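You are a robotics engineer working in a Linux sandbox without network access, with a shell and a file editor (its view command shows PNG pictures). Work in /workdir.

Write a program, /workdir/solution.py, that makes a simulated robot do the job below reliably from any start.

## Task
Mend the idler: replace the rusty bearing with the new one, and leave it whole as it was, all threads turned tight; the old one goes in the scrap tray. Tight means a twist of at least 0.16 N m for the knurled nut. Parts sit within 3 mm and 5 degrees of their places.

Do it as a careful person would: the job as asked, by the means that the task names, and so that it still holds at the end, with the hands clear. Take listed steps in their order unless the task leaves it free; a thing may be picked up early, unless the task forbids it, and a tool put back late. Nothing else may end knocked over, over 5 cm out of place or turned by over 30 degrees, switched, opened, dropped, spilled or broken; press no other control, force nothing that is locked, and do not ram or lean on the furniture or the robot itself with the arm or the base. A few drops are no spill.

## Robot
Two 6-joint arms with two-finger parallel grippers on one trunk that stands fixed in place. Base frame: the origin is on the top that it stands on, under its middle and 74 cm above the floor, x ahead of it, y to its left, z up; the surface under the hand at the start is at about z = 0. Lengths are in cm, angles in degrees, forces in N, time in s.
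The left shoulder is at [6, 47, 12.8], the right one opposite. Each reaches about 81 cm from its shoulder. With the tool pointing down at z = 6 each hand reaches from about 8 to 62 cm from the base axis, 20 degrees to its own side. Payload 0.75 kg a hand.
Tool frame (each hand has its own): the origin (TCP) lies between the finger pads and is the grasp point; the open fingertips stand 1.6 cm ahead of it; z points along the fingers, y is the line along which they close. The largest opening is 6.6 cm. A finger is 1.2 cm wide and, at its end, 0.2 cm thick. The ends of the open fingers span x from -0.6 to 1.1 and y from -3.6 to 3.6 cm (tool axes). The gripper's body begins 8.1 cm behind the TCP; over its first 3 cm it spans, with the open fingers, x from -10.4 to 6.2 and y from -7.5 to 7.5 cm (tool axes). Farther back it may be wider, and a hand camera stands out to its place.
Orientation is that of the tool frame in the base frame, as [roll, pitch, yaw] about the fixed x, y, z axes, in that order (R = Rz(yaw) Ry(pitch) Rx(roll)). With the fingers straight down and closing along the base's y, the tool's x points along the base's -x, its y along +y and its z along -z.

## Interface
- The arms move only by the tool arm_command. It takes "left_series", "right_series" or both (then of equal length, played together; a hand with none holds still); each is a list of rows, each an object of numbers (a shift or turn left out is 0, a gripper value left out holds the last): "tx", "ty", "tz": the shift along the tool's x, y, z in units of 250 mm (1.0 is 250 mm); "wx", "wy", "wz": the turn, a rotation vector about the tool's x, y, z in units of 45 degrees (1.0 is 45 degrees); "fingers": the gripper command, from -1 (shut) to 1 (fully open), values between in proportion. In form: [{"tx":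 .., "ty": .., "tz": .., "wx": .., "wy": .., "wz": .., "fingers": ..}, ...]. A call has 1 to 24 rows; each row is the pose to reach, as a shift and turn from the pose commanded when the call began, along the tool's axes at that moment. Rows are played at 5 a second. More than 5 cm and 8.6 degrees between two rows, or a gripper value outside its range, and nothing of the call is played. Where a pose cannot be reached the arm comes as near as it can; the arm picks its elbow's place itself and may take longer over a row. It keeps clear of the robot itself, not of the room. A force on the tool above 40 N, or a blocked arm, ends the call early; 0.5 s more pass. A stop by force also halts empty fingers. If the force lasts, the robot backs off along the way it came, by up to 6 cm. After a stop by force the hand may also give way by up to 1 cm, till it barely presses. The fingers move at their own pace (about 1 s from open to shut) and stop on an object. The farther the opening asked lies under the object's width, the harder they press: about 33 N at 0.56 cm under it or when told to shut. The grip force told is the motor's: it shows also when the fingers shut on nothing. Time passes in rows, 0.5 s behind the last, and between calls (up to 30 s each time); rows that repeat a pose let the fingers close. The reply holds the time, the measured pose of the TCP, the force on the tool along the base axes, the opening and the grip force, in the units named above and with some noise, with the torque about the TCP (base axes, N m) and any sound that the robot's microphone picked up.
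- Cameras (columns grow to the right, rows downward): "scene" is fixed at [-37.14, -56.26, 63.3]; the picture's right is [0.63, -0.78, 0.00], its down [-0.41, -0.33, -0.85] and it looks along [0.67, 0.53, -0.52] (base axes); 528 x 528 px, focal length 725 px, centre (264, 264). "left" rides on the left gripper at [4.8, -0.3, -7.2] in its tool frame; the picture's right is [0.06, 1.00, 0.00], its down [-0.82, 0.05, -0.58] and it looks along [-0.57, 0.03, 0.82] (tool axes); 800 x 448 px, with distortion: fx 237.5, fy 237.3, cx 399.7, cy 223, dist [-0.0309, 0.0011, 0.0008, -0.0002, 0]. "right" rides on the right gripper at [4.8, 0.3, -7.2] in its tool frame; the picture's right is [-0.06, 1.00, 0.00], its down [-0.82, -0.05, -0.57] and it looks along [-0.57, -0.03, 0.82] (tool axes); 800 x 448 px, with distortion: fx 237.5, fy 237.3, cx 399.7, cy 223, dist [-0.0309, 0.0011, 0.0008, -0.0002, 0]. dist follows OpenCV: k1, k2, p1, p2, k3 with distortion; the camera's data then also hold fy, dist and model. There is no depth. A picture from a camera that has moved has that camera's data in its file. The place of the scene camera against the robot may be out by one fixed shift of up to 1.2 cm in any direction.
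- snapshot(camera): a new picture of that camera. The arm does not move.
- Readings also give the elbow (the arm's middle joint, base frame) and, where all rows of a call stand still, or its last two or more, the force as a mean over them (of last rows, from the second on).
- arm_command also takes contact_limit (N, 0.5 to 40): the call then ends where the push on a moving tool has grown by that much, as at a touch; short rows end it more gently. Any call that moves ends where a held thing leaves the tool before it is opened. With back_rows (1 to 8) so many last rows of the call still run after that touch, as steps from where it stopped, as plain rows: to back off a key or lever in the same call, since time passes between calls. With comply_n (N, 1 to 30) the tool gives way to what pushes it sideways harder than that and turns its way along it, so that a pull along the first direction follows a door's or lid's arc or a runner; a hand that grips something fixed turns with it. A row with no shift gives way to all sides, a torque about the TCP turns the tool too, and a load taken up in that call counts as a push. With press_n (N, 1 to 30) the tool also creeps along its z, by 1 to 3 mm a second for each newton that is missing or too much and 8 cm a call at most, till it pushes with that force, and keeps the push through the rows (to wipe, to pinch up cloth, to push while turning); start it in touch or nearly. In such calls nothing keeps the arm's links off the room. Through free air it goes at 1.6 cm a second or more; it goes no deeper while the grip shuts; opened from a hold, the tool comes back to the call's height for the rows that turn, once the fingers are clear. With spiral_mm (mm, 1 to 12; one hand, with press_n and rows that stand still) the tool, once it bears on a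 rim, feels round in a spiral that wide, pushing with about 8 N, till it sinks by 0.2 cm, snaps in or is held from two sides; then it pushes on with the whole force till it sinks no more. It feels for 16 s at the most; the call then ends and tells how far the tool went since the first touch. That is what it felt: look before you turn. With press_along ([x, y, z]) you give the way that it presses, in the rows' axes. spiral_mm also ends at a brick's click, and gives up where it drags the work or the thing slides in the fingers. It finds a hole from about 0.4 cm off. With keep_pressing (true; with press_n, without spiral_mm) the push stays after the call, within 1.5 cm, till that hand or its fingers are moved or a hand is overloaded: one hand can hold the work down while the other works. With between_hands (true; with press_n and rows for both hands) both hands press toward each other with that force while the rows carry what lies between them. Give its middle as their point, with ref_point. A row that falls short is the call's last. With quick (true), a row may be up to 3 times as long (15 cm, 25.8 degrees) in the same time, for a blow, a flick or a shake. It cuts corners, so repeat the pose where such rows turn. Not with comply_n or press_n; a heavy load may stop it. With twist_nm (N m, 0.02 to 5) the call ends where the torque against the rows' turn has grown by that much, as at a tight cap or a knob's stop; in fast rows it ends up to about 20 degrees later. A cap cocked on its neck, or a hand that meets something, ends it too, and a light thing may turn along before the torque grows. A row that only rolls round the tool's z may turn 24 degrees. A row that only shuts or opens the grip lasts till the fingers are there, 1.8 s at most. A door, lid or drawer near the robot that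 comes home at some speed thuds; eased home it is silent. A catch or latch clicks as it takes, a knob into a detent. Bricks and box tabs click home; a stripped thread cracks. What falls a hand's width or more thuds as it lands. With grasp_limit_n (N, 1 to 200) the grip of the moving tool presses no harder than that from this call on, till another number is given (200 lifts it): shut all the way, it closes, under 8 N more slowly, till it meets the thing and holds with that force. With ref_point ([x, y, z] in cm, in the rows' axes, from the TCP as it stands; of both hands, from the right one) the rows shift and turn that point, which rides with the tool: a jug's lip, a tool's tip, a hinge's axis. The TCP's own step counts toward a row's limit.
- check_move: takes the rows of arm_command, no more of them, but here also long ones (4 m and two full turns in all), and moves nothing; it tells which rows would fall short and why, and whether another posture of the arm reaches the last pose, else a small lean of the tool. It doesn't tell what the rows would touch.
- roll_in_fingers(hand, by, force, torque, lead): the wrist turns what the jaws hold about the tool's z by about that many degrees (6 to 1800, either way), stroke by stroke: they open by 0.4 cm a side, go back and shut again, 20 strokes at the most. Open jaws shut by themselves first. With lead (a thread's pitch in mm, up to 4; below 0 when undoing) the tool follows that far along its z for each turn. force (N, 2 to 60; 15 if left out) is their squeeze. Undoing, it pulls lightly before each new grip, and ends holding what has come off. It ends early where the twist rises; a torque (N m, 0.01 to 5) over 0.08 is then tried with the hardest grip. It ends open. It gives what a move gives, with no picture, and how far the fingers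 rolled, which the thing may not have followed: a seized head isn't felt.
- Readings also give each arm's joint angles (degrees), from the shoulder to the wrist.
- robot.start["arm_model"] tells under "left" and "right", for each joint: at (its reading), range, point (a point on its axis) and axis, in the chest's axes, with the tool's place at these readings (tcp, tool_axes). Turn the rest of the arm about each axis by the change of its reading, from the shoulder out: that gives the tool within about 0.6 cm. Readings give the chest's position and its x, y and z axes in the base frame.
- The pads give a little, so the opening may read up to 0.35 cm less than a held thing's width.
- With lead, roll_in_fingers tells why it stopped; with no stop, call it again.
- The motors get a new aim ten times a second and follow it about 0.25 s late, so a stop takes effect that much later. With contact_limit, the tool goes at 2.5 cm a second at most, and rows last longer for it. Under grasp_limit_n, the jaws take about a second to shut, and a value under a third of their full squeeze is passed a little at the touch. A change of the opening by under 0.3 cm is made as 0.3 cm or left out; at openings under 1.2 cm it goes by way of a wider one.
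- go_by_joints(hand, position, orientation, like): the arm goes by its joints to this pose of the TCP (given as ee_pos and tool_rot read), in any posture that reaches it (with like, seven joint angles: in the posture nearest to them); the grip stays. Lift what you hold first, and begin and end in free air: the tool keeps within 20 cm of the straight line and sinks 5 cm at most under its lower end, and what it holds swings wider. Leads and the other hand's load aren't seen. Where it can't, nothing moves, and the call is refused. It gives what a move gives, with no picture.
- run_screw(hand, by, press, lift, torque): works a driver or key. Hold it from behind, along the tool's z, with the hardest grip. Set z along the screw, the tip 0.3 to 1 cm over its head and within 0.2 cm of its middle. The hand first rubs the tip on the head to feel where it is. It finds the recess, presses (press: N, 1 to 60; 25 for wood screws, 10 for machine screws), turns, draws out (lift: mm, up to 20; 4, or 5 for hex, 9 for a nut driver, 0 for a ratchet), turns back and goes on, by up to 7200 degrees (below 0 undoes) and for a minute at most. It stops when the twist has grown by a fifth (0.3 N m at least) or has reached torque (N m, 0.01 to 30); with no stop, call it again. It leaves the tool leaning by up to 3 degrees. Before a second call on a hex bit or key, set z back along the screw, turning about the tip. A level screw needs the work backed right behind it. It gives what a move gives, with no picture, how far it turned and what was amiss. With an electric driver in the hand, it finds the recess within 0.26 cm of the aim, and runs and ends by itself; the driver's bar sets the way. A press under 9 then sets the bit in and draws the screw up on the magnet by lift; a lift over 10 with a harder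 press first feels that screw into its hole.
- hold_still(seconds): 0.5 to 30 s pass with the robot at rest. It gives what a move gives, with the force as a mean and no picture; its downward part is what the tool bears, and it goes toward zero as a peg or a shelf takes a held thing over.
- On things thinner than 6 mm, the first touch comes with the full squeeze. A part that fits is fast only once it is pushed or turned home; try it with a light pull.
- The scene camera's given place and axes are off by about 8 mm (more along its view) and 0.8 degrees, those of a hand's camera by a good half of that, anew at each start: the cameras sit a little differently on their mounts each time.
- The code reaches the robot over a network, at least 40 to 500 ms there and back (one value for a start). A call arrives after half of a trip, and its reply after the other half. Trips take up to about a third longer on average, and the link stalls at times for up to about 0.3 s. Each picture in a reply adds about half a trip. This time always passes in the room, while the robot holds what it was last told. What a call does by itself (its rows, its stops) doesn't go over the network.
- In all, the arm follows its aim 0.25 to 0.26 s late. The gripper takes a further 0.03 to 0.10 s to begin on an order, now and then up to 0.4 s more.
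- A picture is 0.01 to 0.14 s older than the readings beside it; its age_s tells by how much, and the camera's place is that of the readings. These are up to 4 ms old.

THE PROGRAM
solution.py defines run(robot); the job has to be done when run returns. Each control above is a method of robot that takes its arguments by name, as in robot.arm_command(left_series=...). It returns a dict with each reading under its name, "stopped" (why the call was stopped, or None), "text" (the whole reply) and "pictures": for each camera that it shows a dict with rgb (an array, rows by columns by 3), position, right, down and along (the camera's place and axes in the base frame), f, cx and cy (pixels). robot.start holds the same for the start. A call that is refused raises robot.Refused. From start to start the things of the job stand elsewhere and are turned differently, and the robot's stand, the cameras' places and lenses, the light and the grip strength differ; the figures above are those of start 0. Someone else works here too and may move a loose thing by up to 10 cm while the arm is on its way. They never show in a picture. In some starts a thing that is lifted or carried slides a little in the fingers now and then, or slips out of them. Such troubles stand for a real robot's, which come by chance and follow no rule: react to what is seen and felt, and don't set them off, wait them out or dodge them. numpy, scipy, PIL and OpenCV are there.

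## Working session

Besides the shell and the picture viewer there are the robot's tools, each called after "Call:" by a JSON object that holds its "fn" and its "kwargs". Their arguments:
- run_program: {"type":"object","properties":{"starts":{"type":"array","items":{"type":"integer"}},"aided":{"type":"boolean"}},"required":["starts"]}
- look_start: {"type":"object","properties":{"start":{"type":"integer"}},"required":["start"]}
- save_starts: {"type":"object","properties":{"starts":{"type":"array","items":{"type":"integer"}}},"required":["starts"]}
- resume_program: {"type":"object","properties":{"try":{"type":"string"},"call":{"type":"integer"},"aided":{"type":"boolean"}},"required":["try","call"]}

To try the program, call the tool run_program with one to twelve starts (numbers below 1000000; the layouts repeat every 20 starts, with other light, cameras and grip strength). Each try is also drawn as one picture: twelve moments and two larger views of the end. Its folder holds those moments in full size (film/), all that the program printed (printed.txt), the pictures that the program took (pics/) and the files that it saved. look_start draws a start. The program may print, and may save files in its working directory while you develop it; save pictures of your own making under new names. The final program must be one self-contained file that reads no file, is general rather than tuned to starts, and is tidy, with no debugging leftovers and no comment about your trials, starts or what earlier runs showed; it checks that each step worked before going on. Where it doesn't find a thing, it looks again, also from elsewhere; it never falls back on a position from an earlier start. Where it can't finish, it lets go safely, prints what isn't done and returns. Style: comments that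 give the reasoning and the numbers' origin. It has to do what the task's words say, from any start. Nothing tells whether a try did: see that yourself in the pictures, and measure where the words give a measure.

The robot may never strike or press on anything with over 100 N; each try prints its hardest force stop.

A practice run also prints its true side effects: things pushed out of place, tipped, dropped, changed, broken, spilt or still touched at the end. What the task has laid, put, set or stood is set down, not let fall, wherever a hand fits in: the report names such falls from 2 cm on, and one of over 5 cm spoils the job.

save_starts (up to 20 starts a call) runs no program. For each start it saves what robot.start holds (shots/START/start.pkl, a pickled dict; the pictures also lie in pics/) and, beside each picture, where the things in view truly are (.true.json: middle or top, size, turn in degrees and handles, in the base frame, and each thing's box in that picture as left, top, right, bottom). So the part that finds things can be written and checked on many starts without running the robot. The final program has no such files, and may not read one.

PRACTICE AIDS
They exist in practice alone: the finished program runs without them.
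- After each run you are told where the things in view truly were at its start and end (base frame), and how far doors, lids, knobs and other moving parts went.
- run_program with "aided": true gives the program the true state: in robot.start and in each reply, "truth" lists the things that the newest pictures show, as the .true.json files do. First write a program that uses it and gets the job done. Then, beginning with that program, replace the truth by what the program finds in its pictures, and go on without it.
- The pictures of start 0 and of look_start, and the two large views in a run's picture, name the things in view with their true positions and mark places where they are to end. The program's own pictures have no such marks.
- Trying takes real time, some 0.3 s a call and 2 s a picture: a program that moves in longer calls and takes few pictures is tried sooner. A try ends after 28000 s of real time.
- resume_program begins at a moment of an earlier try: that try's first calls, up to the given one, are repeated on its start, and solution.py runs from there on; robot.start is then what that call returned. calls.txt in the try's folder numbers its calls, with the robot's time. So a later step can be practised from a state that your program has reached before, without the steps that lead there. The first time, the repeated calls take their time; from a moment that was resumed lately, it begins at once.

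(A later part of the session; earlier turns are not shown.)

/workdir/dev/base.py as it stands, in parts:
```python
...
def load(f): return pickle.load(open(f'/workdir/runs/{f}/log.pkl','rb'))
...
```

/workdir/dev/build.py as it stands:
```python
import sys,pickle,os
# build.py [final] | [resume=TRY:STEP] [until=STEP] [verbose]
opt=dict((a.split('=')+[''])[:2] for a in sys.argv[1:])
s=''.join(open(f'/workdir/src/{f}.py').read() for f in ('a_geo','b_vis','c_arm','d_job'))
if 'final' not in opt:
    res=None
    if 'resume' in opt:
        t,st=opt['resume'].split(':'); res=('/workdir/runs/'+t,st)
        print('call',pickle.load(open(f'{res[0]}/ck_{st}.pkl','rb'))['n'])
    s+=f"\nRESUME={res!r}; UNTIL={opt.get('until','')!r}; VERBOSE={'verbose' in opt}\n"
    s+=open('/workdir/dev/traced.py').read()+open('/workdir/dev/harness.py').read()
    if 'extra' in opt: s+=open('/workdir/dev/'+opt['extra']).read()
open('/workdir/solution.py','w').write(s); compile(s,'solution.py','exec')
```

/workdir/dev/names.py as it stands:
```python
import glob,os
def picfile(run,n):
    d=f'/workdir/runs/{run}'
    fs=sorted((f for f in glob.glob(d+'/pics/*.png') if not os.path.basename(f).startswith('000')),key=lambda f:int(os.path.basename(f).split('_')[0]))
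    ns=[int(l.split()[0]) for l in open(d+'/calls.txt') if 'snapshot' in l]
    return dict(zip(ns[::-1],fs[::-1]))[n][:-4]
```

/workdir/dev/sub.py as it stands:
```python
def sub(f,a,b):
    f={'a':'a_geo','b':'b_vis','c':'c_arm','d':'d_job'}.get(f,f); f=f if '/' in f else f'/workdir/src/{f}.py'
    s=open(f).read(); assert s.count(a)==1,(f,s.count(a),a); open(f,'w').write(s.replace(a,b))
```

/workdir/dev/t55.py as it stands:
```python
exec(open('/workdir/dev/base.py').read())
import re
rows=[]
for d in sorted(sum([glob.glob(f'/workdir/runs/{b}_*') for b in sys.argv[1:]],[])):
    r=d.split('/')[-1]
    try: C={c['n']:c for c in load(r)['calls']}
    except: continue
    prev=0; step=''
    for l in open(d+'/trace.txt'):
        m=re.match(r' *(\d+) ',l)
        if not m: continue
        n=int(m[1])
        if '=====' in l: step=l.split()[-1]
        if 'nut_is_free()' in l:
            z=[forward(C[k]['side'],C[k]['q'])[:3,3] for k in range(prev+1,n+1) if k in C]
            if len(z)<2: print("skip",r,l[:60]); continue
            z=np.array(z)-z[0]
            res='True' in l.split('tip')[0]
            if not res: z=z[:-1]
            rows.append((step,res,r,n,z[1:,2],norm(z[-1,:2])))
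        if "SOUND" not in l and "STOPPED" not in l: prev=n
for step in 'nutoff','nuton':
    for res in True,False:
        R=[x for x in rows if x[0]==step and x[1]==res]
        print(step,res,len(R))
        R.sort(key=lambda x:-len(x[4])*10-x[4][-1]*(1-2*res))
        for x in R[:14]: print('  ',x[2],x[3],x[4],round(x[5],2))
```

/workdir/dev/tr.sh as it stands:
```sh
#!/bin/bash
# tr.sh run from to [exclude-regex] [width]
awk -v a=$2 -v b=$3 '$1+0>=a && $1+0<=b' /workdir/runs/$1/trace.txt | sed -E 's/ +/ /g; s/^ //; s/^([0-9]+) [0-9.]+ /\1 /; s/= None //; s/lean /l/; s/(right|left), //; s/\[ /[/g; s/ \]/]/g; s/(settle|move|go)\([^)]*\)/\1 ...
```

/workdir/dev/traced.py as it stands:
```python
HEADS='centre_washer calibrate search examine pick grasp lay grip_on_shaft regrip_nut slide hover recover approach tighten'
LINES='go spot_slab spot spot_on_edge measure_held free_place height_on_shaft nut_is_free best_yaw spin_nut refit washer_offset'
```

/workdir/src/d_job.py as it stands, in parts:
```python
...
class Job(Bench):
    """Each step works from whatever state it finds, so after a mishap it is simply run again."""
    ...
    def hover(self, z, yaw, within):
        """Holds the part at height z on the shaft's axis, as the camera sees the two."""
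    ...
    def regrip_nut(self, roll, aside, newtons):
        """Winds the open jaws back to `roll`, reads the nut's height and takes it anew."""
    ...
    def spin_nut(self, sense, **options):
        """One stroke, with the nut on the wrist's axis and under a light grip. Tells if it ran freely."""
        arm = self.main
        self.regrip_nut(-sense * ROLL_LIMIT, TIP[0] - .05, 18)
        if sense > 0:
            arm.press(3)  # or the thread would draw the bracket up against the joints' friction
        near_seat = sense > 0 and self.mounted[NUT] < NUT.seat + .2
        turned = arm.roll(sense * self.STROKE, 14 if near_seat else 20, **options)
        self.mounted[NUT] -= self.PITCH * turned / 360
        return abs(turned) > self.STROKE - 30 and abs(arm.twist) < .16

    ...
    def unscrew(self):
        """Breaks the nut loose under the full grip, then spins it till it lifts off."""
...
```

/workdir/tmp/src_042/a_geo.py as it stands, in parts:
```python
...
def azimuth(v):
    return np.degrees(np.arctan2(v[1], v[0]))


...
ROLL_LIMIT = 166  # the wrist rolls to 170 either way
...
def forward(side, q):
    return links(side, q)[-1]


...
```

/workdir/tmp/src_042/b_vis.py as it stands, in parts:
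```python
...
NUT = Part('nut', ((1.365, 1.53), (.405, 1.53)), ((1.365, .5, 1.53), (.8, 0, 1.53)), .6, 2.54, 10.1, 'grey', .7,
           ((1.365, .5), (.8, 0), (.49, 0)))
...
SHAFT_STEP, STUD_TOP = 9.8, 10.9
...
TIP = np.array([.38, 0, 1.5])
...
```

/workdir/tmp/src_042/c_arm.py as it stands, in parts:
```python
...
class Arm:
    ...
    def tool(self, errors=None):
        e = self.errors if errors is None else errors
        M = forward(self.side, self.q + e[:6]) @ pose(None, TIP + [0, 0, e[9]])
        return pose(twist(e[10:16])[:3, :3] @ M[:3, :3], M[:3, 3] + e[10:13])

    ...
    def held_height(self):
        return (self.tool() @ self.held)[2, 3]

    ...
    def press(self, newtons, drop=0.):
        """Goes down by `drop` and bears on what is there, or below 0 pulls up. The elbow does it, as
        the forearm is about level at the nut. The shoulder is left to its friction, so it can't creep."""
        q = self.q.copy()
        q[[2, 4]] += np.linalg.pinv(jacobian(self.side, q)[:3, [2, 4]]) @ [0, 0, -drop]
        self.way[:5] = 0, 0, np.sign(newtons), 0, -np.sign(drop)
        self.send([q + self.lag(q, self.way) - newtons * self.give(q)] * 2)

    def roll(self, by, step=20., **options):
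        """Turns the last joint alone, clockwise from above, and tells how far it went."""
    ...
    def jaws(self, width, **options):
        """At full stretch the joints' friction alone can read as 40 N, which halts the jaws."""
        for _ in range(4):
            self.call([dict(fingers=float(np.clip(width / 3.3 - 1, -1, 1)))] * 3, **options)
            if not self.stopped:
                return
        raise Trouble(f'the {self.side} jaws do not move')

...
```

```bash
cd /workdir && python3 - <<'E'
exec(open('/workdir/dev/sub.py').read())
sub('d','''        if sense > 0:
            arm.press(3)  # or the thread would draw the bracket up against the joints' friction
''','''        arm.press(3 * sense)  # so the hand follows the thread in spite of the joints' friction
''')
E
python3 dev/build.py until=nutoff
```

```text
(no output)
```

Call:
{"fn": "run_program", "kwargs": {"starts": [160,168,169,171,151,205,172,173,174,175,176,177], "aided": true}}

```text
start 160: the program ran to its end; ended at 258 s after 143 calls; force stops 0; side effects: none; picture: runs/045_start160/film.png
truly, at the start (base frame, cm): idler bracket middle [22.5, -7.5, 5.5], turned -139.0 degrees; new bearing middle [33.2, 19.4, 1.1], turned -25.0 degrees; step pulley middle [22.5, -7.5, 6.4], turned -139.0 degrees; end washer middle [22.5, -7.5, 9.9], turned -139.0 degrees; knurled nut middle [22.5, -7.5, 10.9], turned -139.0 degrees; scrap top [28.3, -32.3, 0.4], turned -126.0 degrees; scrap tray middle [28.3, -32.3, 1.3], turned -126.0 degrees; spares board middle [28.1, 24.3, 0.8], turned -98.0 degrees; pulley leaflet middle [48.4, -5.3, 13.3], turned -92.0 degrees
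truly, at the end (base frame, cm): idler bracket middle [22.5, -7.5, 5.5], turned -139.0 degrees; new bearing middle [33.2, 19.4, 1.1], turned -25.0 degrees; step pulley middle [22.5, -7.5, 6.4], turned -139.0 degrees; flanged bush middle [22.5, -7.5, 8.4], turned -139.0 degrees; end washer middle [22.5, -7.5, 9.9], turned -139.0 degrees; knurled nut middle [9.4, -18.7, 0.8], turned -131.0 degrees; scrap top [28.3, -32.3, 0.4], turned -126.0 degrees; scrap tray middle [28.3, -32.3, 1.3], turned -126.0 degrees; spares board middle [28.1, 24.3, 0.8], turned -98.0 degrees; pulley leaflet middle [48.4, -5.3, 13.3], turned -92.0 degrees
survey@0 nutoff@32 DONE 143 258.2 right wall 528 cpu 3

start 168: the program ran to its end; ended at 265 s after 132 calls; force stops 0; side effects: none; picture: runs/045_start168/film.png
truly, at the start (base frame, cm): idler bracket middle [23.5, 17.2, 5.5], turned -132.0 degrees; new bearing middle [32.3, 39.9, 1.5], turned 58.0 degrees; step pulley middle [23.5, 17.2, 6.4], turned -132.0 degrees; flanged bush middle [23.5, 17.2, 8.4], turned -132.0 degrees; end washer middle [23.5, 17.2, 9.9], turned -132.0 degrees; knurled nut middle [23.5, 17.2, 10.9], turned -132.0 degrees; scrap top [28.0, -22.1, 0.4], turned -114.0 degrees; spares board middle [31.3, 35.6, 0.8], turned -99.0 degrees; pulley leaflet middle [49.6, 12.8, 13.3], turned -92.0 degrees; scrap tray middle [28.0, -22.1, 1.3], turned -114.0 degrees
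truly, at the end (base frame, cm): idler bracket middle [23.5, 17.2, 5.5], turned -132.0 degrees; new bearing middle [32.3, 39.9, 1.5], turned 58.0 degrees; step pulley middle [23.5, 17.2, 6.4], turned -132.0 degrees; end washer middle [23.5, 17.2, 9.9], turned -132.0 degrees; knurled nut middle [6.3, 18.5, 0.8], turned -152.0 degrees; scrap top [28.0, -22.1, 0.4], turned -114.0 degrees; spares board middle [31.3, 35.6, 0.8], turned -99.0 degrees; scrap tray middle [28.0, -22.1, 1.3], turned -114.0 degrees; pulley leaflet middle [49.6, 12.8, 13.3], turned -92.0 degrees
survey@0 nutoff@33 DONE 132 264.6 left wall 519 cpu 3

start 169: the program ran to its end; ended at 286 s after 130 calls; force stops 0; side effects: none; picture: runs/045_start169/film.png
truly, at the start (base frame, cm): idler bracket middle [27.1, 15.8, 5.5], turned -76.0 degrees; new bearing middle [26.1, 34.3, 1.1], turned 41.0 degrees; step pulley middle [27.1, 15.8, 6.4], turned -76.0 degrees; flanged bush middle [27.1, 15.8, 8.4], turned -76.0 degrees; end washer middle [27.1, 15.8, 9.9], turned -76.0 degrees; knurled nut middle [27.1, 15.8, 10.9], turned -76.0 degrees; scrap top [25.8, -20.1, 0.4], turned -112.0 degrees; spares board middle [28.0, 42.4, 0.8], turned -87.0 degrees; pulley leaflet middle [47.0, 11.0, 13.3], turned -93.0 degrees; scrap tray middle [25.8, -20.1, 1.3], turned -112.0 degrees
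truly, at the end (base frame, cm): idler bracket middle [27.1, 15.9, 5.5], turned -75.0 degrees; new bearing middle [26.1, 34.3, 1.1], turned 41.0 degrees; step pulley middle [27.1, 15.8, 6.4], turned -75.0 degrees; flanged bush middle [27.1, 15.8, 8.4], turned -75.0 degrees; end washer middle [27.1, 15.8, 9.9], turned -75.0 degrees; knurled nut middle [10.2, 18.3, 0.8], turned -119.0 degrees; scrap top [25.8, -20.1, 0.4], turned -112.0 degrees; spares board middle [28.0, 42.4, 0.8], turned -87.0 degrees; scrap tray middle [25.8, -20.1, 1.3], turned -112.0 degrees; pulley leaflet middle [47.0, 11.0, 13.3], turned -93.0 degrees
survey@0 nutoff@33 DONE 130 285.3 left wall 553 cpu 3

start 171: the program ran to its end; ended at 258 s after 140 calls; force stops 0; side effects: none; picture: runs/045_start171/film.png
truly, at the start (base frame, cm): idler bracket middle [23.7, 5.9, 5.5], turned -80.0 degrees; new bearing middle [36.2, 37.6, 1.5], turned 79.0 degrees; step pulley middle [23.7, 5.9, 6.4], turned -80.0 degrees; flanged bush middle [23.7, 5.9, 8.4], turned -80.0 degrees; end washer middle [23.7, 5.9, 9.9], turned -80.0 degrees; knurled nut middle [23.7, 5.9, 10.9], turned -80.0 degrees; scrap top [37.9, -28.4, 0.4], turned -99.0 degrees; pulley leaflet middle [54.4, 17.0, 13.3], turned -89.0 degrees; scrap tray middle [37.9, -28.4, 1.3], turned -99.0 degrees; spares board middle [34.0, 34.7, 0.8], turned -88.0 degrees
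truly, at the end (base frame, cm): idler bracket middle [23.7, 5.9, 5.5], turned -80.0 degrees; new bearing middle [36.2, 37.6, 1.5], turned 79.0 degrees; step pulley middle [23.7, 5.9, 6.4], turned -80.0 degrees; flanged bush middle [23.7, 5.9, 8.4], turned -80.0 degrees; end washer middle [23.7, 5.9, 9.9], turned -80.0 degrees; knurled nut middle [34.2, 19.4, 0.8], turned -43.0 degrees; scrap top [37.9, -28.4, 0.4], turned -99.0 degrees; spares board middle [34.0, 34.7, 0.8], turned -88.0 degrees; pulley leaflet middle [54.4, 17.0, 13.3], turned -89.0 degrees; scrap tray middle [37.9, -28.4, 1.3], turned -99.0 degrees; rubber bush middle [19.8, 22.8, -27.0], turned -88.0 degrees; stand base middle [25.3, 6.4, -25.4], turned -88.0 degrees; rubber bush middle [19.6, 28.3, -27.0], turned -88.0 degrees; bush board middle [24.4, 32.4, -27.4], turned -88.0 degrees; rubber bush middle [14.3, 22.6, -27.0], turned -88.0 degrees; load washer middle [19.3, 34.8, -26.7], turned -88.0 degrees
survey@0 nutoff@32 DONE 140 257.7 left wall 500 cpu 3

start 151: the program ran to its end; ended at 242 s after 128 calls; force stops 0; side effects: none; picture: runs/045_start151/film.png
truly, at the start (base frame, cm): idler bracket middle [23.7, 5.9, 5.5], turned -80.0 degrees; new bearing middle [36.2, 37.6, 1.5], turned 79.0 degrees; step pulley middle [23.7, 5.9, 6.4], turned -80.0 degrees; flanged bush middle [23.7, 5.9, 8.4], turned -80.0 degrees; end washer middle [23.7, 5.9, 9.9], turned -80.0 degrees; knurled nut middle [23.7, 5.9, 10.9], turned -80.0 degrees; scrap top [37.9, -28.4, 0.4], turned -99.0 degrees; pulley leaflet middle [54.4, 17.0, 13.3], turned -89.0 degrees; scrap tray middle [37.9, -28.4, 1.3], turned -99.0 degrees; spares board middle [33.9, 34.7, 0.8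], turned -88.0 degrees
truly, at the end (base frame, cm): idler bracket middle [23.7, 5.9, 5.5], turned -80.0 degrees; step pulley middle [23.7, 5.9, 6.4], turned -80.0 degrees; end washer middle [23.7, 5.9, 9.9], turned -80.0 degrees; knurled nut middle [37.3, 16.4, 0.8], turned -43.0 degrees; scrap top [37.9, -28.4, 0.4], turned -99.0 degrees; pulley leaflet middle [54.4, 17.0, 13.3], turned -89.0 degrees; spares board middle [33.9, 34.7, 0.8], turned -88.0 degrees; scrap tray middle [37.9, -28.4, 1.3], turned -99.0 degrees
survey@0 nutoff@32 DONE 128 242.1 left wall 465 cpu 3

start 205: the program ran to its end; ended at 285 s after 132 calls; force stops 2, the hardest at 40 N; side effects: none; picture: runs/045_start205/film.png
truly, at the start (base frame, cm): idler bracket middle [41.0, 4.7, 5.5], turned -57.0 degrees; new bearing middle [38.3, 35.3, 1.5], turned -165.0 degrees; step pulley middle [41.0, 4.7, 6.4], turned -57.0 degrees; flanged bush middle [41.0, 4.7, 8.4], turned -57.0 degrees; end washer middle [41.0, 4.7, 9.9], turned -57.0 degrees; knurled nut middle [41.0, 4.7, 10.9], turned -57.0 degrees; scrap top [42.2, -27.1, 0.4], turned -122.0 degrees; scrap tray middle [42.2, -27.1, 1.3], turned -122.0 degrees; pulley leaflet middle [62.3, 1.2, 13.3], turned -87.0 degrees; spares board middle [38.6, 37.6, 0.8], turned -123.0 degrees
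truly, at the end (base frame, cm): idler bracket middle [41.0, 4.7, 5.5], turned -57.0 degrees; new bearing middle [38.3, 35.3, 1.5], turned -165.0 degrees; step pulley middle [41.0, 4.6, 6.4], turned -57.0 degrees; flanged bush middle [41.0, 4.6, 8.4], turned -57.0 degrees; end washer middle [41.0, 4.6, 9.9], turned -57.0 degrees; knurled nut middle [30.9, 18.1, 0.8], turned -48.0 degrees; scrap top [42.2, -27.1, 0.4], turned -122.0 degrees; spares board middle [38.6, 37.6, 0.8], turned -123.0 degrees; scrap tray middle [42.2, -27.1, 1.3], turned -122.0 degrees; pulley leaflet middle [62.3, 1.2, 13.3], turned -87.0 degrees
survey@0 nutoff@33 DONE 132 283.9 left wall 541 cpu 3

start 172: the program ran to its end; ended at 242 s after 137 calls; force stops 0; side effects: none; picture: runs/045_start172/film.png
truly, at the start (base frame, cm): idler bracket middle [26.5, 7.7, 5.5], turned -112.0 degrees; new bearing middle [27.2, 28.1, 1.5], turned -140.0 degrees; step pulley middle [26.5, 7.7, 6.4], turned -112.0 degrees; flanged bush middle [26.5, 7.7, 8.4], turned -112.0 degrees; end washer middle [26.5, 7.7, 9.9], turned -112.0 degrees; knurled nut middle [26.5, 7.7, 10.9], turned -112.0 degrees; scrap top [33.7, -26.7, 0.4], turned -75.0 degrees; scrap tray middle [33.7, -26.7, 1.3], turned -75.0 degrees; pulley leaflet middle [50.0, 8.9, 13.3], turned -83.0 degrees; spares board middle [26.8, 31.6, 0.8], turned -95.0 degrees
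truly, at the end (base frame, cm): idler bracket middle [26.6, 7.8, 5.5], turned -112.0 degrees; new bearing middle [27.2, 28.1, 1.5], turned -140.0 degrees; step pulley middle [26.6, 7.8, 6.4], turned -112.0 degrees; end washer middle [26.6, 7.8, 9.9], turned -112.0 degrees; knurled nut middle [12.9, 17.8, 0.8], turned -138.0 degrees; scrap top [33.7, -26.7, 0.4], turned -75.0 degrees; spares board middle [26.8, 31.6, 0.8], turned -95.0 degrees; scrap tray middle [33.7, -26.7, 1.3], turned -75.0 degrees; pulley leaflet middle [50.0, 8.9, 13.3], turned -83.0 degrees
survey@0 nutoff@32 DONE 137 241.8 left wall 492 cpu 3

start 173: the program ran to its end; ended at 236 s after 132 calls; force stops 0; side effects: none; picture: runs/045_start173/film.png
truly, at the start (base frame, cm): idler bracket middle [14.5, 0.5, 5.5], turned -76.0 degrees; new bearing middle [36.7, 40.4, 1.5], turned 136.0 degrees; step pulley middle [14.5, 0.5, 6.4], turned -76.0 degrees; flanged bush middle [14.5, 0.5, 8.4], turned -76.0 degrees; end washer middle [14.5, 0.5, 9.9], turned -76.0 degrees; knurled nut middle [14.5, 0.5, 10.9], turned -76.0 degrees; scrap top [39.0, -12.8, 0.4], turned -101.0 degrees; scrap tray middle [39.0, -12.8, 1.3], turned -101.0 degrees; pulley leaflet middle [55.2, 22.5, 13.3], turned -88.0 degrees; spares board middle [33.2, 39.0, 0.8], turned -57.0 degrees
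truly, at the end (base frame, cm): idler bracket middle [14.5, 0.5, 5.5], turned -76.0 degrees; step pulley middle [14.6, 0.5, 6.4], turned -76.0 degrees; flanged bush middle [14.6, 0.5, 8.4], turned -76.0 degrees; end washer middle [14.6, 0.4, 9.9], turned -76.0 degrees; knurled nut middle [18.3, 17.1, 0.8], turned -64.0 degrees; scrap top [39.0, -12.8, 0.4], turned -101.0 degrees; spares board middle [33.2, 39.0, 0.8], turned -57.0 degrees; pulley leaflet middle [55.2, 22.5, 13.3], turned -88.0 degrees; scrap tray middle [39.0, -12.8, 1.3], turned -101.0 degrees
survey@0 nutoff@32 DONE 132 235.8 left wall 474 cpu 3

start 174: the program ran to its end; ended at 525 s after 295 calls; force stops 0; side effects: none; picture: runs/045_start174/film.png
truly, at the start (base frame, cm): idler bracket middle [12.7, 17.8, 5.5], turned -93.0 degrees; new bearing middle [26.8, 27.8, 1.5], turned 9.0 degrees; step pulley middle [12.7, 17.8, 6.4], turned -93.0 degrees; flanged bush middle [12.7, 17.8, 8.4], turned -93.0 degrees; end washer middle [12.7, 17.8, 9.9], turned -93.0 degrees; knurled nut middle [12.7, 17.8, 10.9], turned -93.0 degrees; spares board middle [26.6, 35.3, 0.8], turned -117.0 degrees; scrap tray middle [16.7, -29.8, 1.3], turned -92.0 degrees
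truly, at the end (base frame, cm): idler bracket middle [12.7, 17.8, 5.5], turned -93.0 degrees; new bearing middle [26.8, 27.8, 1.5], turned 9.0 degrees; step pulley middle [12.7, 17.8, 6.4], turned -93.0 degrees; flanged bush middle [12.7, 17.8, 8.4], turned -93.0 degrees; end washer middle [12.7, 17.8, 9.9], turned -93.0 degrees; knurled nut middle [32.5, 21.4, 0.8], turned 175.0 degrees; spares board middle [26.6, 35.3, 0.8], turned -117.0 degrees; pulley leaflet middle [37.8, -6.4, 13.3], turned -94.0 degrees; scrap tray middle [16.7, -29.8, 1.3], turned -92.0 degrees
survey@0 nutoff@32 [249: the nut does not come off] DONE 295 524.9 left wall 1260 cpu 4

start 175: the program ran to its end; ended at 237 s after 128 calls; force stops 0; side effects: none; picture: runs/045_start175/film.png
truly, at the start (base frame, cm): idler bracket middle [14.6, 2.6, 5.5], turned -87.0 degrees; new bearing middle [21.3, 28.9, 1.5], turned -85.0 degrees; step pulley middle [14.6, 2.6, 6.4], turned -87.0 degrees; end washer middle [14.6, 2.6, 9.9], turned -87.0 degrees; knurled nut middle [14.6, 2.6, 10.9], turned -87.0 degrees; scrap top [22.7, -19.7, 0.4], turned -85.0 degrees; pulley leaflet middle [39.7, 12.6, 13.3], turned -94.0 degrees; scrap tray middle [22.7, -19.7, 1.3], turned -85.0 degrees; spares board middle [21.5, 35.7, 0.8], turned -128.0 degrees
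truly, at the end (base frame, cm): idler bracket middle [14.6, 2.6, 5.5], turned -87.0 degrees; new bearing middle [21.3, 28.9, 1.5], turned -85.0 degrees; step pulley middle [14.6, 2.6, 6.4], turned -87.0 degrees; end washer middle [14.6, 2.5, 9.9], turned -87.0 degrees; knurled nut middle [22.6, 17.6, 0.8], turned -59.0 degrees; scrap top [22.7, -19.7, 0.4], turned -85.0 degrees; pulley leaflet middle [39.7, 12.6, 13.3], turned -94.0 degrees; spares board middle [21.5, 35.7, 0.8], turned -128.0 degrees; scrap tray middle [22.7, -19.7, 1.3], turned -85.0 degrees
survey@0 nutoff@32 DONE 128 236.7 left wall 471 cpu 3

start 176: the program ran to its end; ended at 631 s after 278 calls; force stops 0; side effects: none; picture: runs/045_start176/film.png
truly, at the start (base frame, cm): idler bracket middle [15.0, -5.7, 5.5], turned -137.0 degrees; new bearing middle [25.0, 35.5, 1.0], turned -164.0 degrees; step pulley middle [15.0, -5.7, 6.4], turned -137.0 degrees; flanged bush middle [15.0, -5.7, 8.4], turned -137.0 degrees; end washer middle [15.0, -5.7, 9.9], turned -137.0 degrees; knurled nut middle [15.0, -5.7, 10.9], turned -137.0 degrees; scrap top [25.7, -26.3, 0.4], turned -91.0 degrees; scrap tray middle [25.7, -26.3, 1.3], turned -91.0 degrees; spares board middle [33.4, 32.3, 0.8], turned -66.0 degrees; pulley leaflet middle [48.4, -12.4, 13.3], turned -92.0 degrees
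truly, at the end (base frame, cm): idler bracket middle [14.9, -5.7, 5.5], turned -136.0 degrees; new bearing middle [25.0, 35.5, 1.0], turned -164.0 degrees; step pulley middle [14.9, -5.7, 6.4], turned -136.0 degrees; end washer middle [14.9, -5.7, 9.9], turned -136.0 degrees; knurled nut middle [4.9, -19.2, 0.8], turned -93.0 degrees; scrap tray middle [25.7, -26.3, 1.3], turned -91.0 degrees; spares board middle [33.4, 32.3, 0.8], turned -66.0 degrees; pulley leaflet middle [48.4, -12.4, 13.3], turned -92.0 degrees
survey@0 nutoff@32 [112: the nut slipped out of the right hand] DONE 278 629.8 right wall 1019 cpu 14

start 177: the program ran to its end; ended at 261 s after 134 calls; force stops 0; side effects: none; picture: runs/045_start177/film.png
truly, at the start (base frame, cm): idler bracket middle [16.6, 8.7, 5.5], turned -113.0 degrees; new bearing middle [29.5, 28.7, 1.1], turned 31.0 degrees; step pulley middle [16.6, 8.7, 6.4], turned -113.0 degrees; flanged bush middle [16.6, 8.7, 8.4], turned -113.0 degrees; end washer middle [16.6, 8.7, 9.9], turned -113.0 degrees; knurled nut middle [16.6, 8.7, 10.9], turned -113.0 degrees; scrap top [38.2, -28.5, 0.4], turned -85.0 degrees; spares board middle [35.2, 31.1, 0.8], turned -86.0 degrees; pulley leaflet middle [52.5, 10.6, 13.3], turned -91.0 degrees; scrap tray middle [38.2, -28.5, 1.3], turned -85.0 degrees
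truly, at the end (base frame, cm): idler bracket middle [16.7, 8.7, 5.5], turned -113.0 degrees; new bearing middle [29.5, 28.7, 1.1], turned 31.0 degrees; step pulley middle [16.7, 8.7, 6.4], turned -113.0 degrees; flanged bush middle [16.7, 8.7, 8.4], turned -113.0 degrees; end washer middle [16.7, 8.7, 9.9], turned -113.0 degrees; knurled nut middle [33.7, 10.3, 0.8], turned -88.0 degrees; scrap top [38.2, -28.5, 0.4], turned -85.0 degrees; pulley leaflet middle [52.5, 10.6, 13.3], turned -91.0 degrees; spares board middle [35.2, 31.1, 0.8], turned -86.0 degrees; scrap tray middle [38.2, -28.5, 1.3], turned -85.0 degrees
survey@0 nutoff@32 DONE 134 260.4 left wall 513 cpu 3
```

```bash
cd /workdir && python3 dev/t55.py 045 | head -32; dev/tr.sh 045_start174 70 285 'sighted|regrip|spin_nut|move|go tip|settle|roll' 125 | grep -E "TRUE|nut_is_free|grip" | head -40; python3 - <<'E'
exec(open('/workdir/dev/base.py').read())
for c in load('045_start174')['calls']:
    if (104<=c['n']<=150 or 250<c['n']<280) and c['part']=='nut': print(c['n'],c['q'][[1,2,5]],(c['qc']-c['q']),np.array(c['F']),forward(c['side'],c['q'])[2,3].round(2),c['M'][2])
E
```

```text
nutoff True 11
   045_start160 125 [0.01 0.05 0.09 0.3  0.57] 0.42
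   045_start168 116 [0.13 0.31 0.41 0.56] 0.59
   045_start169 113 [0.11 0.35 0.64] 0.53
   045_start172 120 [0.16 0.41 0.66] 0.49
   045_start175 111 [0.17 0.45] 0.47
   045_start174 279 [0.22 0.53] 0.52
   045_start177 119 [0.35 0.61] 0.58
   045_start171 123 [0.3  0.63] 0.42
   045_start173 115 [0.29 0.67] 0.48
   045_start205 118 [0.12] 0.08
   045_start151 112 [0.48] 0.4
nutoff False 20
   045_start174 123 [0.11 0.11 0.11 0.11 0.11 0.12 0.13 0.13] 0.02
   045_start174 177 [0.02 0.02 0.02 0.02 0.02 0.02 0.03 0.08] 0.01
   045_start174 159 [0.   0.01 0.01 0.01 0.01 0.01 0.03 0.07] 0.04
   045_start205 109 [0.02 0.03 0.03 0.03 0.04 0.04 0.04 0.05] 0.04
   045_start169 102 [-0.    0.01  0.01  0.01  0.01  0.02  0.03  0.04] 0.02
   045_start160 113 [0.01 0.01 0.01 0.01 0.01 0.01 0.03 0.03] 0.02
   045_start172 108 [0.01 0.01 0.01 0.01 0.02 0.02 0.03 0.03] 0.01
   045_start168 103 [0.01 0.01 0.01 0.01 0.01 0.01 0.02 0.03] 0.01
   045_start151 103 [0.01 0.02 0.02 0.02 0.02 0.02 0.02 0.02] 0.01
   045_start174 212 [0.01 0.01 0.01 0.02 0.02 0.02 0.02 0.02] 0.01
   045_start174 249 [0.   0.01 0.02 0.02 0.02 0.02 0.02 0.02] 0.05
   045_start177 107 [-0.   -0.   -0.    0.01  0.01  0.01  0.02  0.02] 0.05
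   045_start171 111 [-0.    0.01  0.01  0.01  0.01  0.01  0.01  0.02] 0.01
   045_start174 231 [0.01 0.01 0.01 0.01 0.01 0.01 0.01 0.02] 0.01
nuton True 0
nuton False 0
71 grip(nut, [12.3 18.18 10.35]/0.0, 18) = True tip [0.14 -0.31 11.01] l0.5 q5 165 open 2.51 Mz -0.01 part [-0.03 -0.02 10.35
77 TRUE knurled nut [12.7, 17.8, 11.2] 0 -127.0
78 grip(nut, [12.28 18.2 10.44]/0.0, 18) = True tip [0.16 -0.31 11.1] l0.4 q5 166 open 2.57 Mz 0.07 part [-0.01 -0.01 10.44]/
84 TRUE knurled nut [12.7, 17.8, 11.3] 0 -160.0
85 grip(nut, [12.3 18.2 10.57]/0.0, 18) = True tip [0.12 -0.28 11.2] l0.4 q5 166 open 2.57 Mz 0.02 part [-0.03 -0.01 10.57]/0
91 TRUE knurled nut [12.7, 17.8, 11.4] 0 164.0
94 grip(nut, [12.3 18.19 10.7]/0.0, 18) = True tip [0.08 -0.21 11.33] l0.7 q5 166 open 2.60 Mz -0.02 part [-0.03 -0.01 10.7]/
106 nut_is_free() = False tip [-0.03 -0.35 11.41] l0.4 q5 -167 open 2.48 Mz -0.08 part [-0.04 -0.14 10.77]/0.9 
109 TRUE knurled nut [12.7, 17.8, 11.6] 0 129.0
111 grip(nut, [12.28 18.2 10.8]/0.0, 18) = True tip [0.17 -0.35 11.27] l0.2 q5 165 open 2.60 Mz 0.01 part [-0.02 -0.01 10.8]/
123 nut_is_free() = False tip [0. -0.36 11.31] l0.3 q5 -167 open 2.54 Mz 0.01 part [-0.01 0.03 10.84]/0.3 
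128 TRUE knurled nut [12.7, 17.8, 11.6] 0 101.0
130 grip(nut, [12.29 18.19 10.84]/0.0, 18) = True tip [0.09 -0.16 11.45] l0.4 q5 165 open 2.60 Mz 0.01 part [-0. -0. 10.84]/0
142 nut_is_free() = False tip [-0.01 -0.29 11.49] l1.5 q5 -167 open 2.57 Mz -0.04 part [-0.03 -0.11 10.88]/1.3 
145 TRUE knurled nut [12.7, 17.8, 11.6] 0 71.0
147 grip(nut, [12.26 18.18 10.85]/0.0, 18) = True tip [0.21 -0.4 11.41] l0.6 q5 164 open 2.60 Mz 0.01 part [-0.01 -0.01 10.85
159 nut_is_free() = False tip [0.02 -0.45 11.45] l1.1 q5 -168 open 2.57 Mz -0.04 part [-0.01 0.01 10.89]/0.7 
163 TRUE knurled nut [12.7, 17.8, 11.6] 0 45.0
165 grip(nut, [12.28 18.17 10.84]/0.0, 18) = True tip [0.19 -0.38 11.54] l0.1 q5 166 open 2.51 Mz 0.00 part [-0.01 -0.01 10.8
177 nut_is_free() = False tip [-0.01 -0.42 11.55] l0.3 q5 -167 open 2.48 Mz -0.04 part [-0.03 0. 10.84]/0.3 
181 TRUE knurled nut [12.7, 17.8, 11.6] 0 19.0
183 grip(nut, [12.27 18.17 10.84]/0.0, 18) = True tip [0.06 -0.15 11.35] l0.1 q5 165 open 2.57 Mz -0.01 part [-0.01 -0.01 10.
195 nut_is_free() = False tip [-0.01 -0.34 11.34] l1.0 q5 -168 open 2.51 Mz -0.04 part [-0.02 -0.19 10.83]/0.9 
199 TRUE knurled nut [12.7, 17.8, 11.6] 0 -13.0
200 grip(nut, [12.28 18.17 10.84]/0.0, 18) = True tip [0.16 -0.24 11.47] l0.3 q5 166 open 2.60 Mz -0.02 part [0.02 0.01 10.84
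212 nut_is_free() = False tip [-0.02 -0.36 11.49] l1.0 q5 -166 open 2.57 Mz -0.06 part [-0.04 -0.08 10.86]/1.1 
216 TRUE knurled nut [12.7, 17.7, 11.6] 0 -40.0
219 grip(nut, [12.26 18.15 10.81]/0.0, 18) = True tip [0.08 -0.24 11.39] l0.6 q5 166 open 2.60 Mz -0.07 part [-0.04 -0.02 10.
231 nut_is_free() = False tip [0. -0.34 11.4] l0.4 q5 -167 open 2.57 Mz -0.04 part [-0.01 -0.1 10.82]/0.8 
234 TRUE knurled nut [12.7, 17.7, 11.6] 0 -65.0
237 grip(nut, [12.24 18.15 10.81]/0.0, 18) = True tip [0.13 -0.25 11.36] l0.5 q5 165 open 2.54 Mz 0.04 part [-0.01 -0. 10.81]
249 nut_is_free() = False tip [0.04 -0.34 11.38] l0.9 q5 -166 open 2.48 Mz -0.10 part [0.03 -0.07 10.83]/1.1 
255 TRUE knurled nut [12.7, 17.7, 11.6] 0 -90.0
267 grip(nut, [12.29 18.15 10.89]/0.0, 200) = True tip [-0.01 0.07 11.49] l0.3 q5 2 open 2.57 Mz 0.06 part [0. 0. 10.89]/0.0 
267 < grip_on_shaft tip [-0.01 0.07 11.49] l0.3 q5 2 open 2.57 Mz 0.06 part [0. 0. 10.89]/0.0 
273 TRUE knurled nut [12.7, 17.7, 11.6] 0 -39.0
274 grip(nut, [12.28 18.13 10.81]/0.0, 18) = True tip [0.18 -0.32 11.46] l0.2 q5 166 open 2.60 Mz 0.02 part [0.01 0. 10.81]/0
279 nut_is_free() = True tip [-0. -0.93 12.08] l1.2 q5 -166 open 2.57 Mz 0.00 part [-0.01 -0.57 11.42]/1.1 
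283 TRUE knurled nut [32.6, 21.7, 3.2] 0 174.0
104 [  -8.5   118.58 -166.54] [ 0.01 -1.37 -1.46 -0.39 -0.09 -0.01] [ 0.1  8.4 -9.5] 13.1 -0.08
105 [  -8.5   118.59 -166.85] [ 0.01 -1.38 -1.52 -0.41 -0.09  0.09] [  0.4   8.4 -10.4] 13.1 -0.12
106 [  -8.74  118.85 -167.22] [-0.   -0.53 -0.15  0.08  0.34  0.15] [ 3.8 -9.9 11.3] 13.1 -0.08
112 [ -8.7  119.09 165.44] [-0.02 -1.   -1.07 -0.11 -0.04 -0.24] [-1.3  2.1 -2.3] 12.96 -0.09
113 [  -8.75  118.96 -166.15] [-0.03 -0.95 -0.93 -0.07 -0.16 -0.09] [-1.3  9.4 -0.2] 13.05 -0.05
114 [  -8.74  118.93 -166.04] [-0.1  -0.96 -0.91  0.03 -0.21 -0.2 ] [-0.91  5.9  -0.21] 13.06 -0.02
115 [  -8.74  118.7  -166.46] [-0.01 -1.19 -1.06 -0.3  -0.4   0.2 ] [-0.4  7.3 -3.9] 13.17 -0.05
116 [  -8.73  118.69 -166.67] [-0.06 -1.23 -1.32 -0.17 -0.1  -0.01] [ 1.   4.6 -3. ] 13.17 -0.11
117 [  -8.73  118.69 -166.67] [ 0.   -1.25 -1.35 -0.29 -0.1  -0.22] [ 0.2  4.9 -1.5] 13.17 -0.06
118 [  -8.73  118.7  -166.88] [ 0.01 -1.27 -1.39 -0.32 -0.1  -0.01] [ 0.2  5.9 -4.5] 13.17 -0.07
119 [  -8.73  118.7  -166.88] [ 0.   -1.3  -1.42 -0.32 -0.11 -0.22] [-0.4  5.5 -5.4] 13.17 -0.08
120 [  -8.74  118.69 -166.88] [ 0.   -1.32 -1.44 -0.34 -0.14 -0.22] [-0.3  7.9 -9.3] 13.18 -0.04
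121 [  -8.75  118.67 -166.88] [ 0.   -1.35 -1.47 -0.36 -0.14 -0.22] [-0.7  8.2 -8.8] 13.19 -0.06
122 [  -8.75  118.67 -166.88] [ 0.   -1.39 -1.51 -0.38 -0.13 -0.22] [-1.6  8.  -8.8] 13.19 -0.07
123 [  -8.76  119.07 -166.95] [-0.07 -0.75 -0.28  0.13  0.38 -0.15] [  2.  -11.4   7.4] 13.0 0.01
131 [ -9.29 119.35 165.2 ] [-0.09 -0.98 -1.09  0.06  0.11 -0.29] [-0.7  0.7  1.2] 13.14 -0.03
132 [  -9.29  119.16 -165.7 ] [-0.29 -0.97 -0.89  0.09 -0.01 -0.58] [1.3 0.  2.1] 13.24 -0.04
133 [  -9.3   119.17 -166.23] [-0.27 -0.96 -0.91  0.06  0.01 -0.05] [0.8  1.7  1.02] 13.24 -0.02
134 [  -9.27  119.13 -166.68] [ 0.03 -1.21 -1.26 -0.32 -0.19  0.23] [-1.3  6.2 -4.7] 13.24 -0.01
135 [  -9.31  119.18 -166.62] [-0.16 -1.18 -1.37 -0.04 -0.04 -0.27] [-1.1  6.7 -2.5] 13.24 -0.04
136 [  -9.31  119.18 -166.62] [ 0.   -1.24 -1.36 -0.33 -0.11 -0.22] [-2.   7.4 -3.4] 13.24 -0.06
137 [  -9.35  119.21 -166.67] [-0.16 -1.22 -1.42 -0.12 -0.07 -0.17] [-1.5  7.6 -5.9] 13.25 -0.03
138 [  -9.3   119.17 -166.65] [-0.14 -1.34 -1.38 -0.19 -0.17 -0.24] [-1.8  8.2 -4.9] 13.25 -0.08
139 [  -9.3   119.16 -166.75] [-0.06 -1.33 -1.45 -0.35 -0.15 -0.12] [-1.4 11.2 -5.7] 13.25 -0.04
140 [  -9.3   119.17 -166.98] [-0.04 -1.35 -1.49 -0.4  -0.15  0.01] [ 0.4  8.9 -8.1] 13.25 -0.04
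141 [  -9.3   119.17 -167.19] [ 0.01 -1.37 -1.52 -0.54 -0.14 -0.01] [-0.9  9.2 -7.5] 13.25 -0.04
142 [  -9.5   119.5  -167.45] [-0.06 -0.56 -0.2   0.19  0.42  0.03] [ 0.9 -9.3 11.4] 13.2 -0.04
148 [ -9.01 119.08 164.27] [-0.06 -0.95 -1.06 -0.02 -0.07 -0.11] [ 0.4 -2.8  0.7] 13.13 -0.1
149 [  -9.03  119.11 -165.63] [-0.15 -0.93 -1.08  0.05  0.   -0.48] [0.6 4.6 0. ] 13.13 -0.05
150 [  -9.    119.07 -166.43] [-0.02 -0.96 -1.04 -0.12 -0.05  0.32] [0.72 4.48 0.04] 13.13 0.02
268 [ -8.39 118.27 -48.22] [-0.17 -1.41 -0.38 -0.05 -0.    0.03] [ 1.4 -3.7 -3.6] 13.2 -0.01
275 [ -8.77 118.61 166.17] [-0.05 -0.97 -1.02 -0.03  0.    0.14] [-3.1  8.7 -7.2] 13.23 -0.05
276 [  -8.79  118.52 -165.56] [-0.17 -0.94 -0.93  0.13 -0.17 -0.13] [-0.6  6.6 -4.6] 13.29 -0.02
277 [  -8.81  118.54 -165.56] [-0.18 -0.92 -0.95  0.13 -0.17 -0.13] [-2.26  8.18 -5.47] 13.29 0.08
278 [  -8.75  118.05 -165.57] [-0.09 -1.25 -0.8   0.03 -0.27 -0.2 ] [-1.2  4.7 -5.7] 13.51 -0.08
279 [  -8.74  117.44 -165.91] [ 0.01 -1.23 -0.72 -0.07 -0.12  0.11] [-1.9  6.3 -7.9] 13.82 0.0
```

```bash
cd /workdir && grep -n "STUD_TOP\b.*=\|^NUT" src/b_vis.py | head -3; cat > dev/exp17.py <<'E'

def steps(self):
    arm=lambda:self.main
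    def test(regrip):
        a=self.main
        if regrip: a.jaws(0, grasp_limit_n=200)
        start = min(a.held_height(), STUD_TOP)
        for n in np.linspace(6,9,6):
            a.press(-n)
            if a.held_height() > start + .5: return True
        a.press(.5); return False
    def cycles():
        a=self.main
        self.unscrew()
        rng=np.random.default_rng(1)
        for k in range(12):
            pull,regrip=((0,True),(3,False),(6,False))[k%3]
            a.jaws(0, grasp_limit_n=200)
            a.roll(-160-a.q[5]); yaw=azimuth(a.tool()[:2,0])
            self.hover(STUD_TOP + .4, yaw, .06)
            a.press(4, a.held_height() - STUD_TOP + .1)
            a.roll(rng.uniform(90,250),15)
            self.mounted[NUT]=STUD_TOP-.1
            for i in range(5):
                self.regrip_nut(ROLL_LIMIT, TIP[0] - .05, 18); z0=a.held_height()
                if i==3: pull,regrip=6,False
                if pull: a.press(-pull)
                a.roll(-self.STROKE,20); dz=a.held_height()-z0
                if test(regrip): break
            else: print('STUCK'); return
            print(f'v{k%3}:{i+1}({dz:.2f})',end=' ')
            del self.mounted[NUT]
    return [('a',self.survey),('b',cycles)]
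Job.steps=steps
E
python3 dev/build.py until=nutoff extra=exp17.py
```

```text
13:NUT = Part('nut', ((1.365, 1.53), (.405, 1.53)), ((1.365, .5, 1.53), (.8, 0, 1.53)), .6, 2.54, 10.1, 'grey', .7,
28:SHAFT_STEP, STUD_TOP = 9.8, 10.9
```

Call:
{"fn": "run_program", "kwargs": {"starts": [168,171,174,154], "aided": true}}

```text
start 168: the program ran to its end; ended at 633 s after 368 calls; force stops 0; side effects: none; picture: runs/046_start168/film.png
truly, at the start (base frame, cm): idler bracket middle [23.5, 17.2, 5.5], turned -132.0 degrees; new bearing middle [32.3, 39.9, 1.5], turned 58.0 degrees; step pulley middle [23.5, 17.2, 6.4], turned -132.0 degrees; flanged bush middle [23.5, 17.2, 8.4], turned -132.0 degrees; end washer middle [23.5, 17.2, 9.9], turned -132.0 degrees; knurled nut middle [23.5, 17.2, 10.9], turned -132.0 degrees; scrap top [28.0, -22.1, 0.4], turned -114.0 degrees; spares board middle [31.3, 35.6, 0.8], turned -99.0 degrees; pulley leaflet middle [49.6, 12.8, 13.3], turned -92.0 degrees; scrap tray middle [28.0, -22.1, 1.3], turned -114.0 degrees
truly, at the end (base frame, cm): idler bracket middle [22.8, 17.1, 5.5], turned -122.0 degrees; step pulley middle [22.8, 17.2, 6.4], turned -122.0 degrees; end washer middle [22.8, 17.1, 9.9], turned -122.0 degrees; knurled nut middle [38.8, 5.1, 1.1], turned 18.0 degrees; scrap top [28.0, -22.1, 0.4], turned -114.0 degrees; spares board middle [31.3, 35.6, 0.8], turned -99.0 degrees; pulley leaflet middle [49.6, 12.8, 13.3], turned -92.0 degrees; scrap tray middle [28.0, -22.1, 1.3], turned -114.0 degrees
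survey@0 nutoff@33 v0:1(0.06) v1:1(0.13) v2:1(0.15) v0:1(0.05) v1:1(0.16) v2:1(0.22) v0:1(0.05) v1:1(0.18) [312: the nut slipped out of the left hand] [358: the nut slipped out of the left hand] FAILED 368 KeyError(Part(name='nut', rings=((1.365, 1.53), (0.405, 1.53)), solid=((1.365, 0.5, 1.53), (0.8, 0, 1.53)), grip=0.6, width=2.54, seat=10.1, colour='grey', share=0.7, below=((1.365, 0.5), (0.8, 0), (0.49, 0)), slant=0.35))

start 171: the program ran to its end; ended at 652 s after 405 calls; force stops 0; side effects: none; picture: runs/046_start171/film.png
truly, at the start (base frame, cm): idler bracket middle [23.7, 5.9, 5.5], turned -80.0 degrees; new bearing middle [36.2, 37.6, 1.5], turned 79.0 degrees; step pulley middle [23.7, 5.9, 6.4], turned -80.0 degrees; flanged bush middle [23.7, 5.9, 8.4], turned -80.0 degrees; end washer middle [23.7, 5.9, 9.9], turned -80.0 degrees; knurled nut middle [23.7, 5.9, 10.9], turned -80.0 degrees; scrap top [37.9, -28.4, 0.4], turned -99.0 degrees; pulley leaflet middle [54.4, 17.0, 13.3], turned -89.0 degrees; scrap tray middle [37.9, -28.4, 1.3], turned -99.0 degrees; spares board middle [34.0, 34.7, 0.8], turned -88.0 degrees
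truly, at the end (base frame, cm): idler bracket middle [23.7, 5.9, 5.5], turned -80.0 degrees; new bearing middle [36.2, 37.6, 1.5], turned 79.0 degrees; step pulley middle [23.7, 5.9, 6.4], turned -80.0 degrees; flanged bush middle [23.7, 5.9, 8.4], turned -80.0 degrees; end washer middle [23.7, 5.9, 9.9], turned -80.0 degrees; knurled nut middle [24.2, 6.2, 11.1], turned -169.0 degrees; scrap top [37.9, -28.4, 0.4], turned -99.0 degrees; scrap tray middle [37.9, -28.4, 1.3], turned -99.0 degrees; pulley leaflet middle [54.4, 17.0, 13.3], turned -89.0 degrees; spares board middle [34.0, 34.7, 0.8], turned -88.0 degrees
survey@0 nutoff@32 v0:1(0.01) v1:1(0.15) v2:1(0.20) v0:1(0.03) v1:1(0.31) v2:1(0.40) v0:1(0.15) [330: the jaws missed the nut] [367: the nut was not found] FAILED 405 KeyError(Part(name='nut', rings=((1.365, 1.53), (0.405, 1.53)), solid=((1.365, 0.5, 1.53), (0.8, 0, 1.53)), grip=0.6, width=2.54, seat=10.1, colour='grey', share=0.7, below=((1.365, 0.5), (0.8, 0), (0.49, 0)), slant=0.35))

start 174: the program ran to its end; ended at 629 s after 365 calls; force stops 0; side effects: none; picture: runs/046_start174/film.png
truly, at the start (base frame, cm): idler bracket middle [12.7, 17.8, 5.5], turned -93.0 degrees; new bearing middle [26.8, 27.8, 1.5], turned 9.0 degrees; step pulley middle [12.7, 17.8, 6.4], turned -93.0 degrees; flanged bush middle [12.7, 17.8, 8.4], turned -93.0 degrees; end washer middle [12.7, 17.8, 9.9], turned -93.0 degrees; knurled nut middle [12.7, 17.8, 10.9], turned -93.0 degrees; spares board middle [26.6, 35.3, 0.8], turned -117.0 degrees; scrap tray middle [16.7, -29.8, 1.3], turned -92.0 degrees
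truly, at the end (base frame, cm): idler bracket middle [12.7, 17.8, 5.5], turned -93.0 degrees; new bearing middle [26.8, 27.8, 1.5], turned 9.0 degrees; step pulley middle [12.7, 17.8, 6.4], turned -93.0 degrees; flanged bush middle [12.7, 17.8, 8.4], turned -93.0 degrees; end washer middle [12.7, 17.8, 9.9], turned -93.0 degrees; knurled nut middle [9.5, -1.5, 0.8], turned 11.0 degrees; scrap top [16.7, -29.8, 0.4], turned -92.0 degrees; pulley leaflet middle [37.4, -5.7, 13.3], turned -93.0 degrees; scrap tray middle [16.7, -29.8, 1.3], turned -92.0 degrees; spares board middle [26.6, 35.3, 0.8], turned -117.0 degrees
survey@0 nutoff@32 v0:1(0.08) v1:2(0.13) v2:1(0.12) v0:1(0.05) v1:1(0.19) v2:1(0.19) v0:2(0.04) [340: the jaws missed the nut] FAILED 365 KeyError(Part(name='nut', rings=((1.365, 1.53), (0.405, 1.53)), solid=((1.365, 0.5, 1.53), (0.8, 0, 1.53)), grip=0.6, width=2.54, seat=10.1, colour='grey', share=0.7, below=((1.365, 0.5), (0.8, 0), (0.49, 0)), slant=0.35))

start 154: the program ran to its end; ended at 886 s after 581 calls; force stops 1, the hardest at 42 N; side effects: none; picture: runs/046_start154/film.png
truly, at the start (base frame, cm): idler bracket middle [12.7, 17.8, 5.5], turned -93.0 degrees; new bearing middle [26.8, 27.8, 1.5], turned 9.0 degrees; step pulley middle [12.7, 17.8, 6.4], turned -93.0 degrees; end washer middle [12.7, 17.8, 9.9], turned -93.0 degrees; knurled nut middle [12.7, 17.8, 10.9], turned -93.0 degrees; scrap top [16.7, -29.8, 0.4], turned -92.0 degrees; spares board middle [26.6, 35.3, 0.8], turned -117.0 degrees; scrap tray middle [16.7, -29.8, 1.3], turned -92.0 degrees
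truly, at the end (base frame, cm): idler bracket middle [12.7, 17.8, 5.5], turned -93.0 degrees; new bearing middle [26.8, 27.8, 1.5], turned 9.0 degrees; step pulley middle [12.7, 17.8, 6.4], turned -93.0 degrees; end washer middle [12.7, 17.8, 9.9], turned -92.0 degrees; scrap top [16.7, -29.8, 0.4], turned -92.0 degrees; pulley leaflet middle [37.8, 2.6, 13.3], turned -84.0 degrees; scrap tray middle [16.7, -29.8, 1.3], turned -92.0 degrees; spares board middle [26.6, 35.3, 0.8], turned -117.0 degrees
survey@0 nutoff@32 [253: the nut does not come off] v0:1(0.05) v1:1(0.22) v2:1(0.21) v0:1(0.13) v1:1(0.16) v2:1(0.12) v0:1(-0.01) v1:1(0.08) v2:1(0.12) v0:1(0.04) [543: the jaws missed the nut] FAILED 581 KeyError(Part(name='nut', rings=((1.365, 1.53), (0.405, 1.53)), solid=((1.365, 0.5, 1.53), (0.8, 0, 1.53)), grip=0.6, width=2.54, seat=10.1, colour='grey', share=0.7, below=((1.365, 0.5), (0.8, 0), (0.49, 0)), slant=0.35))
```

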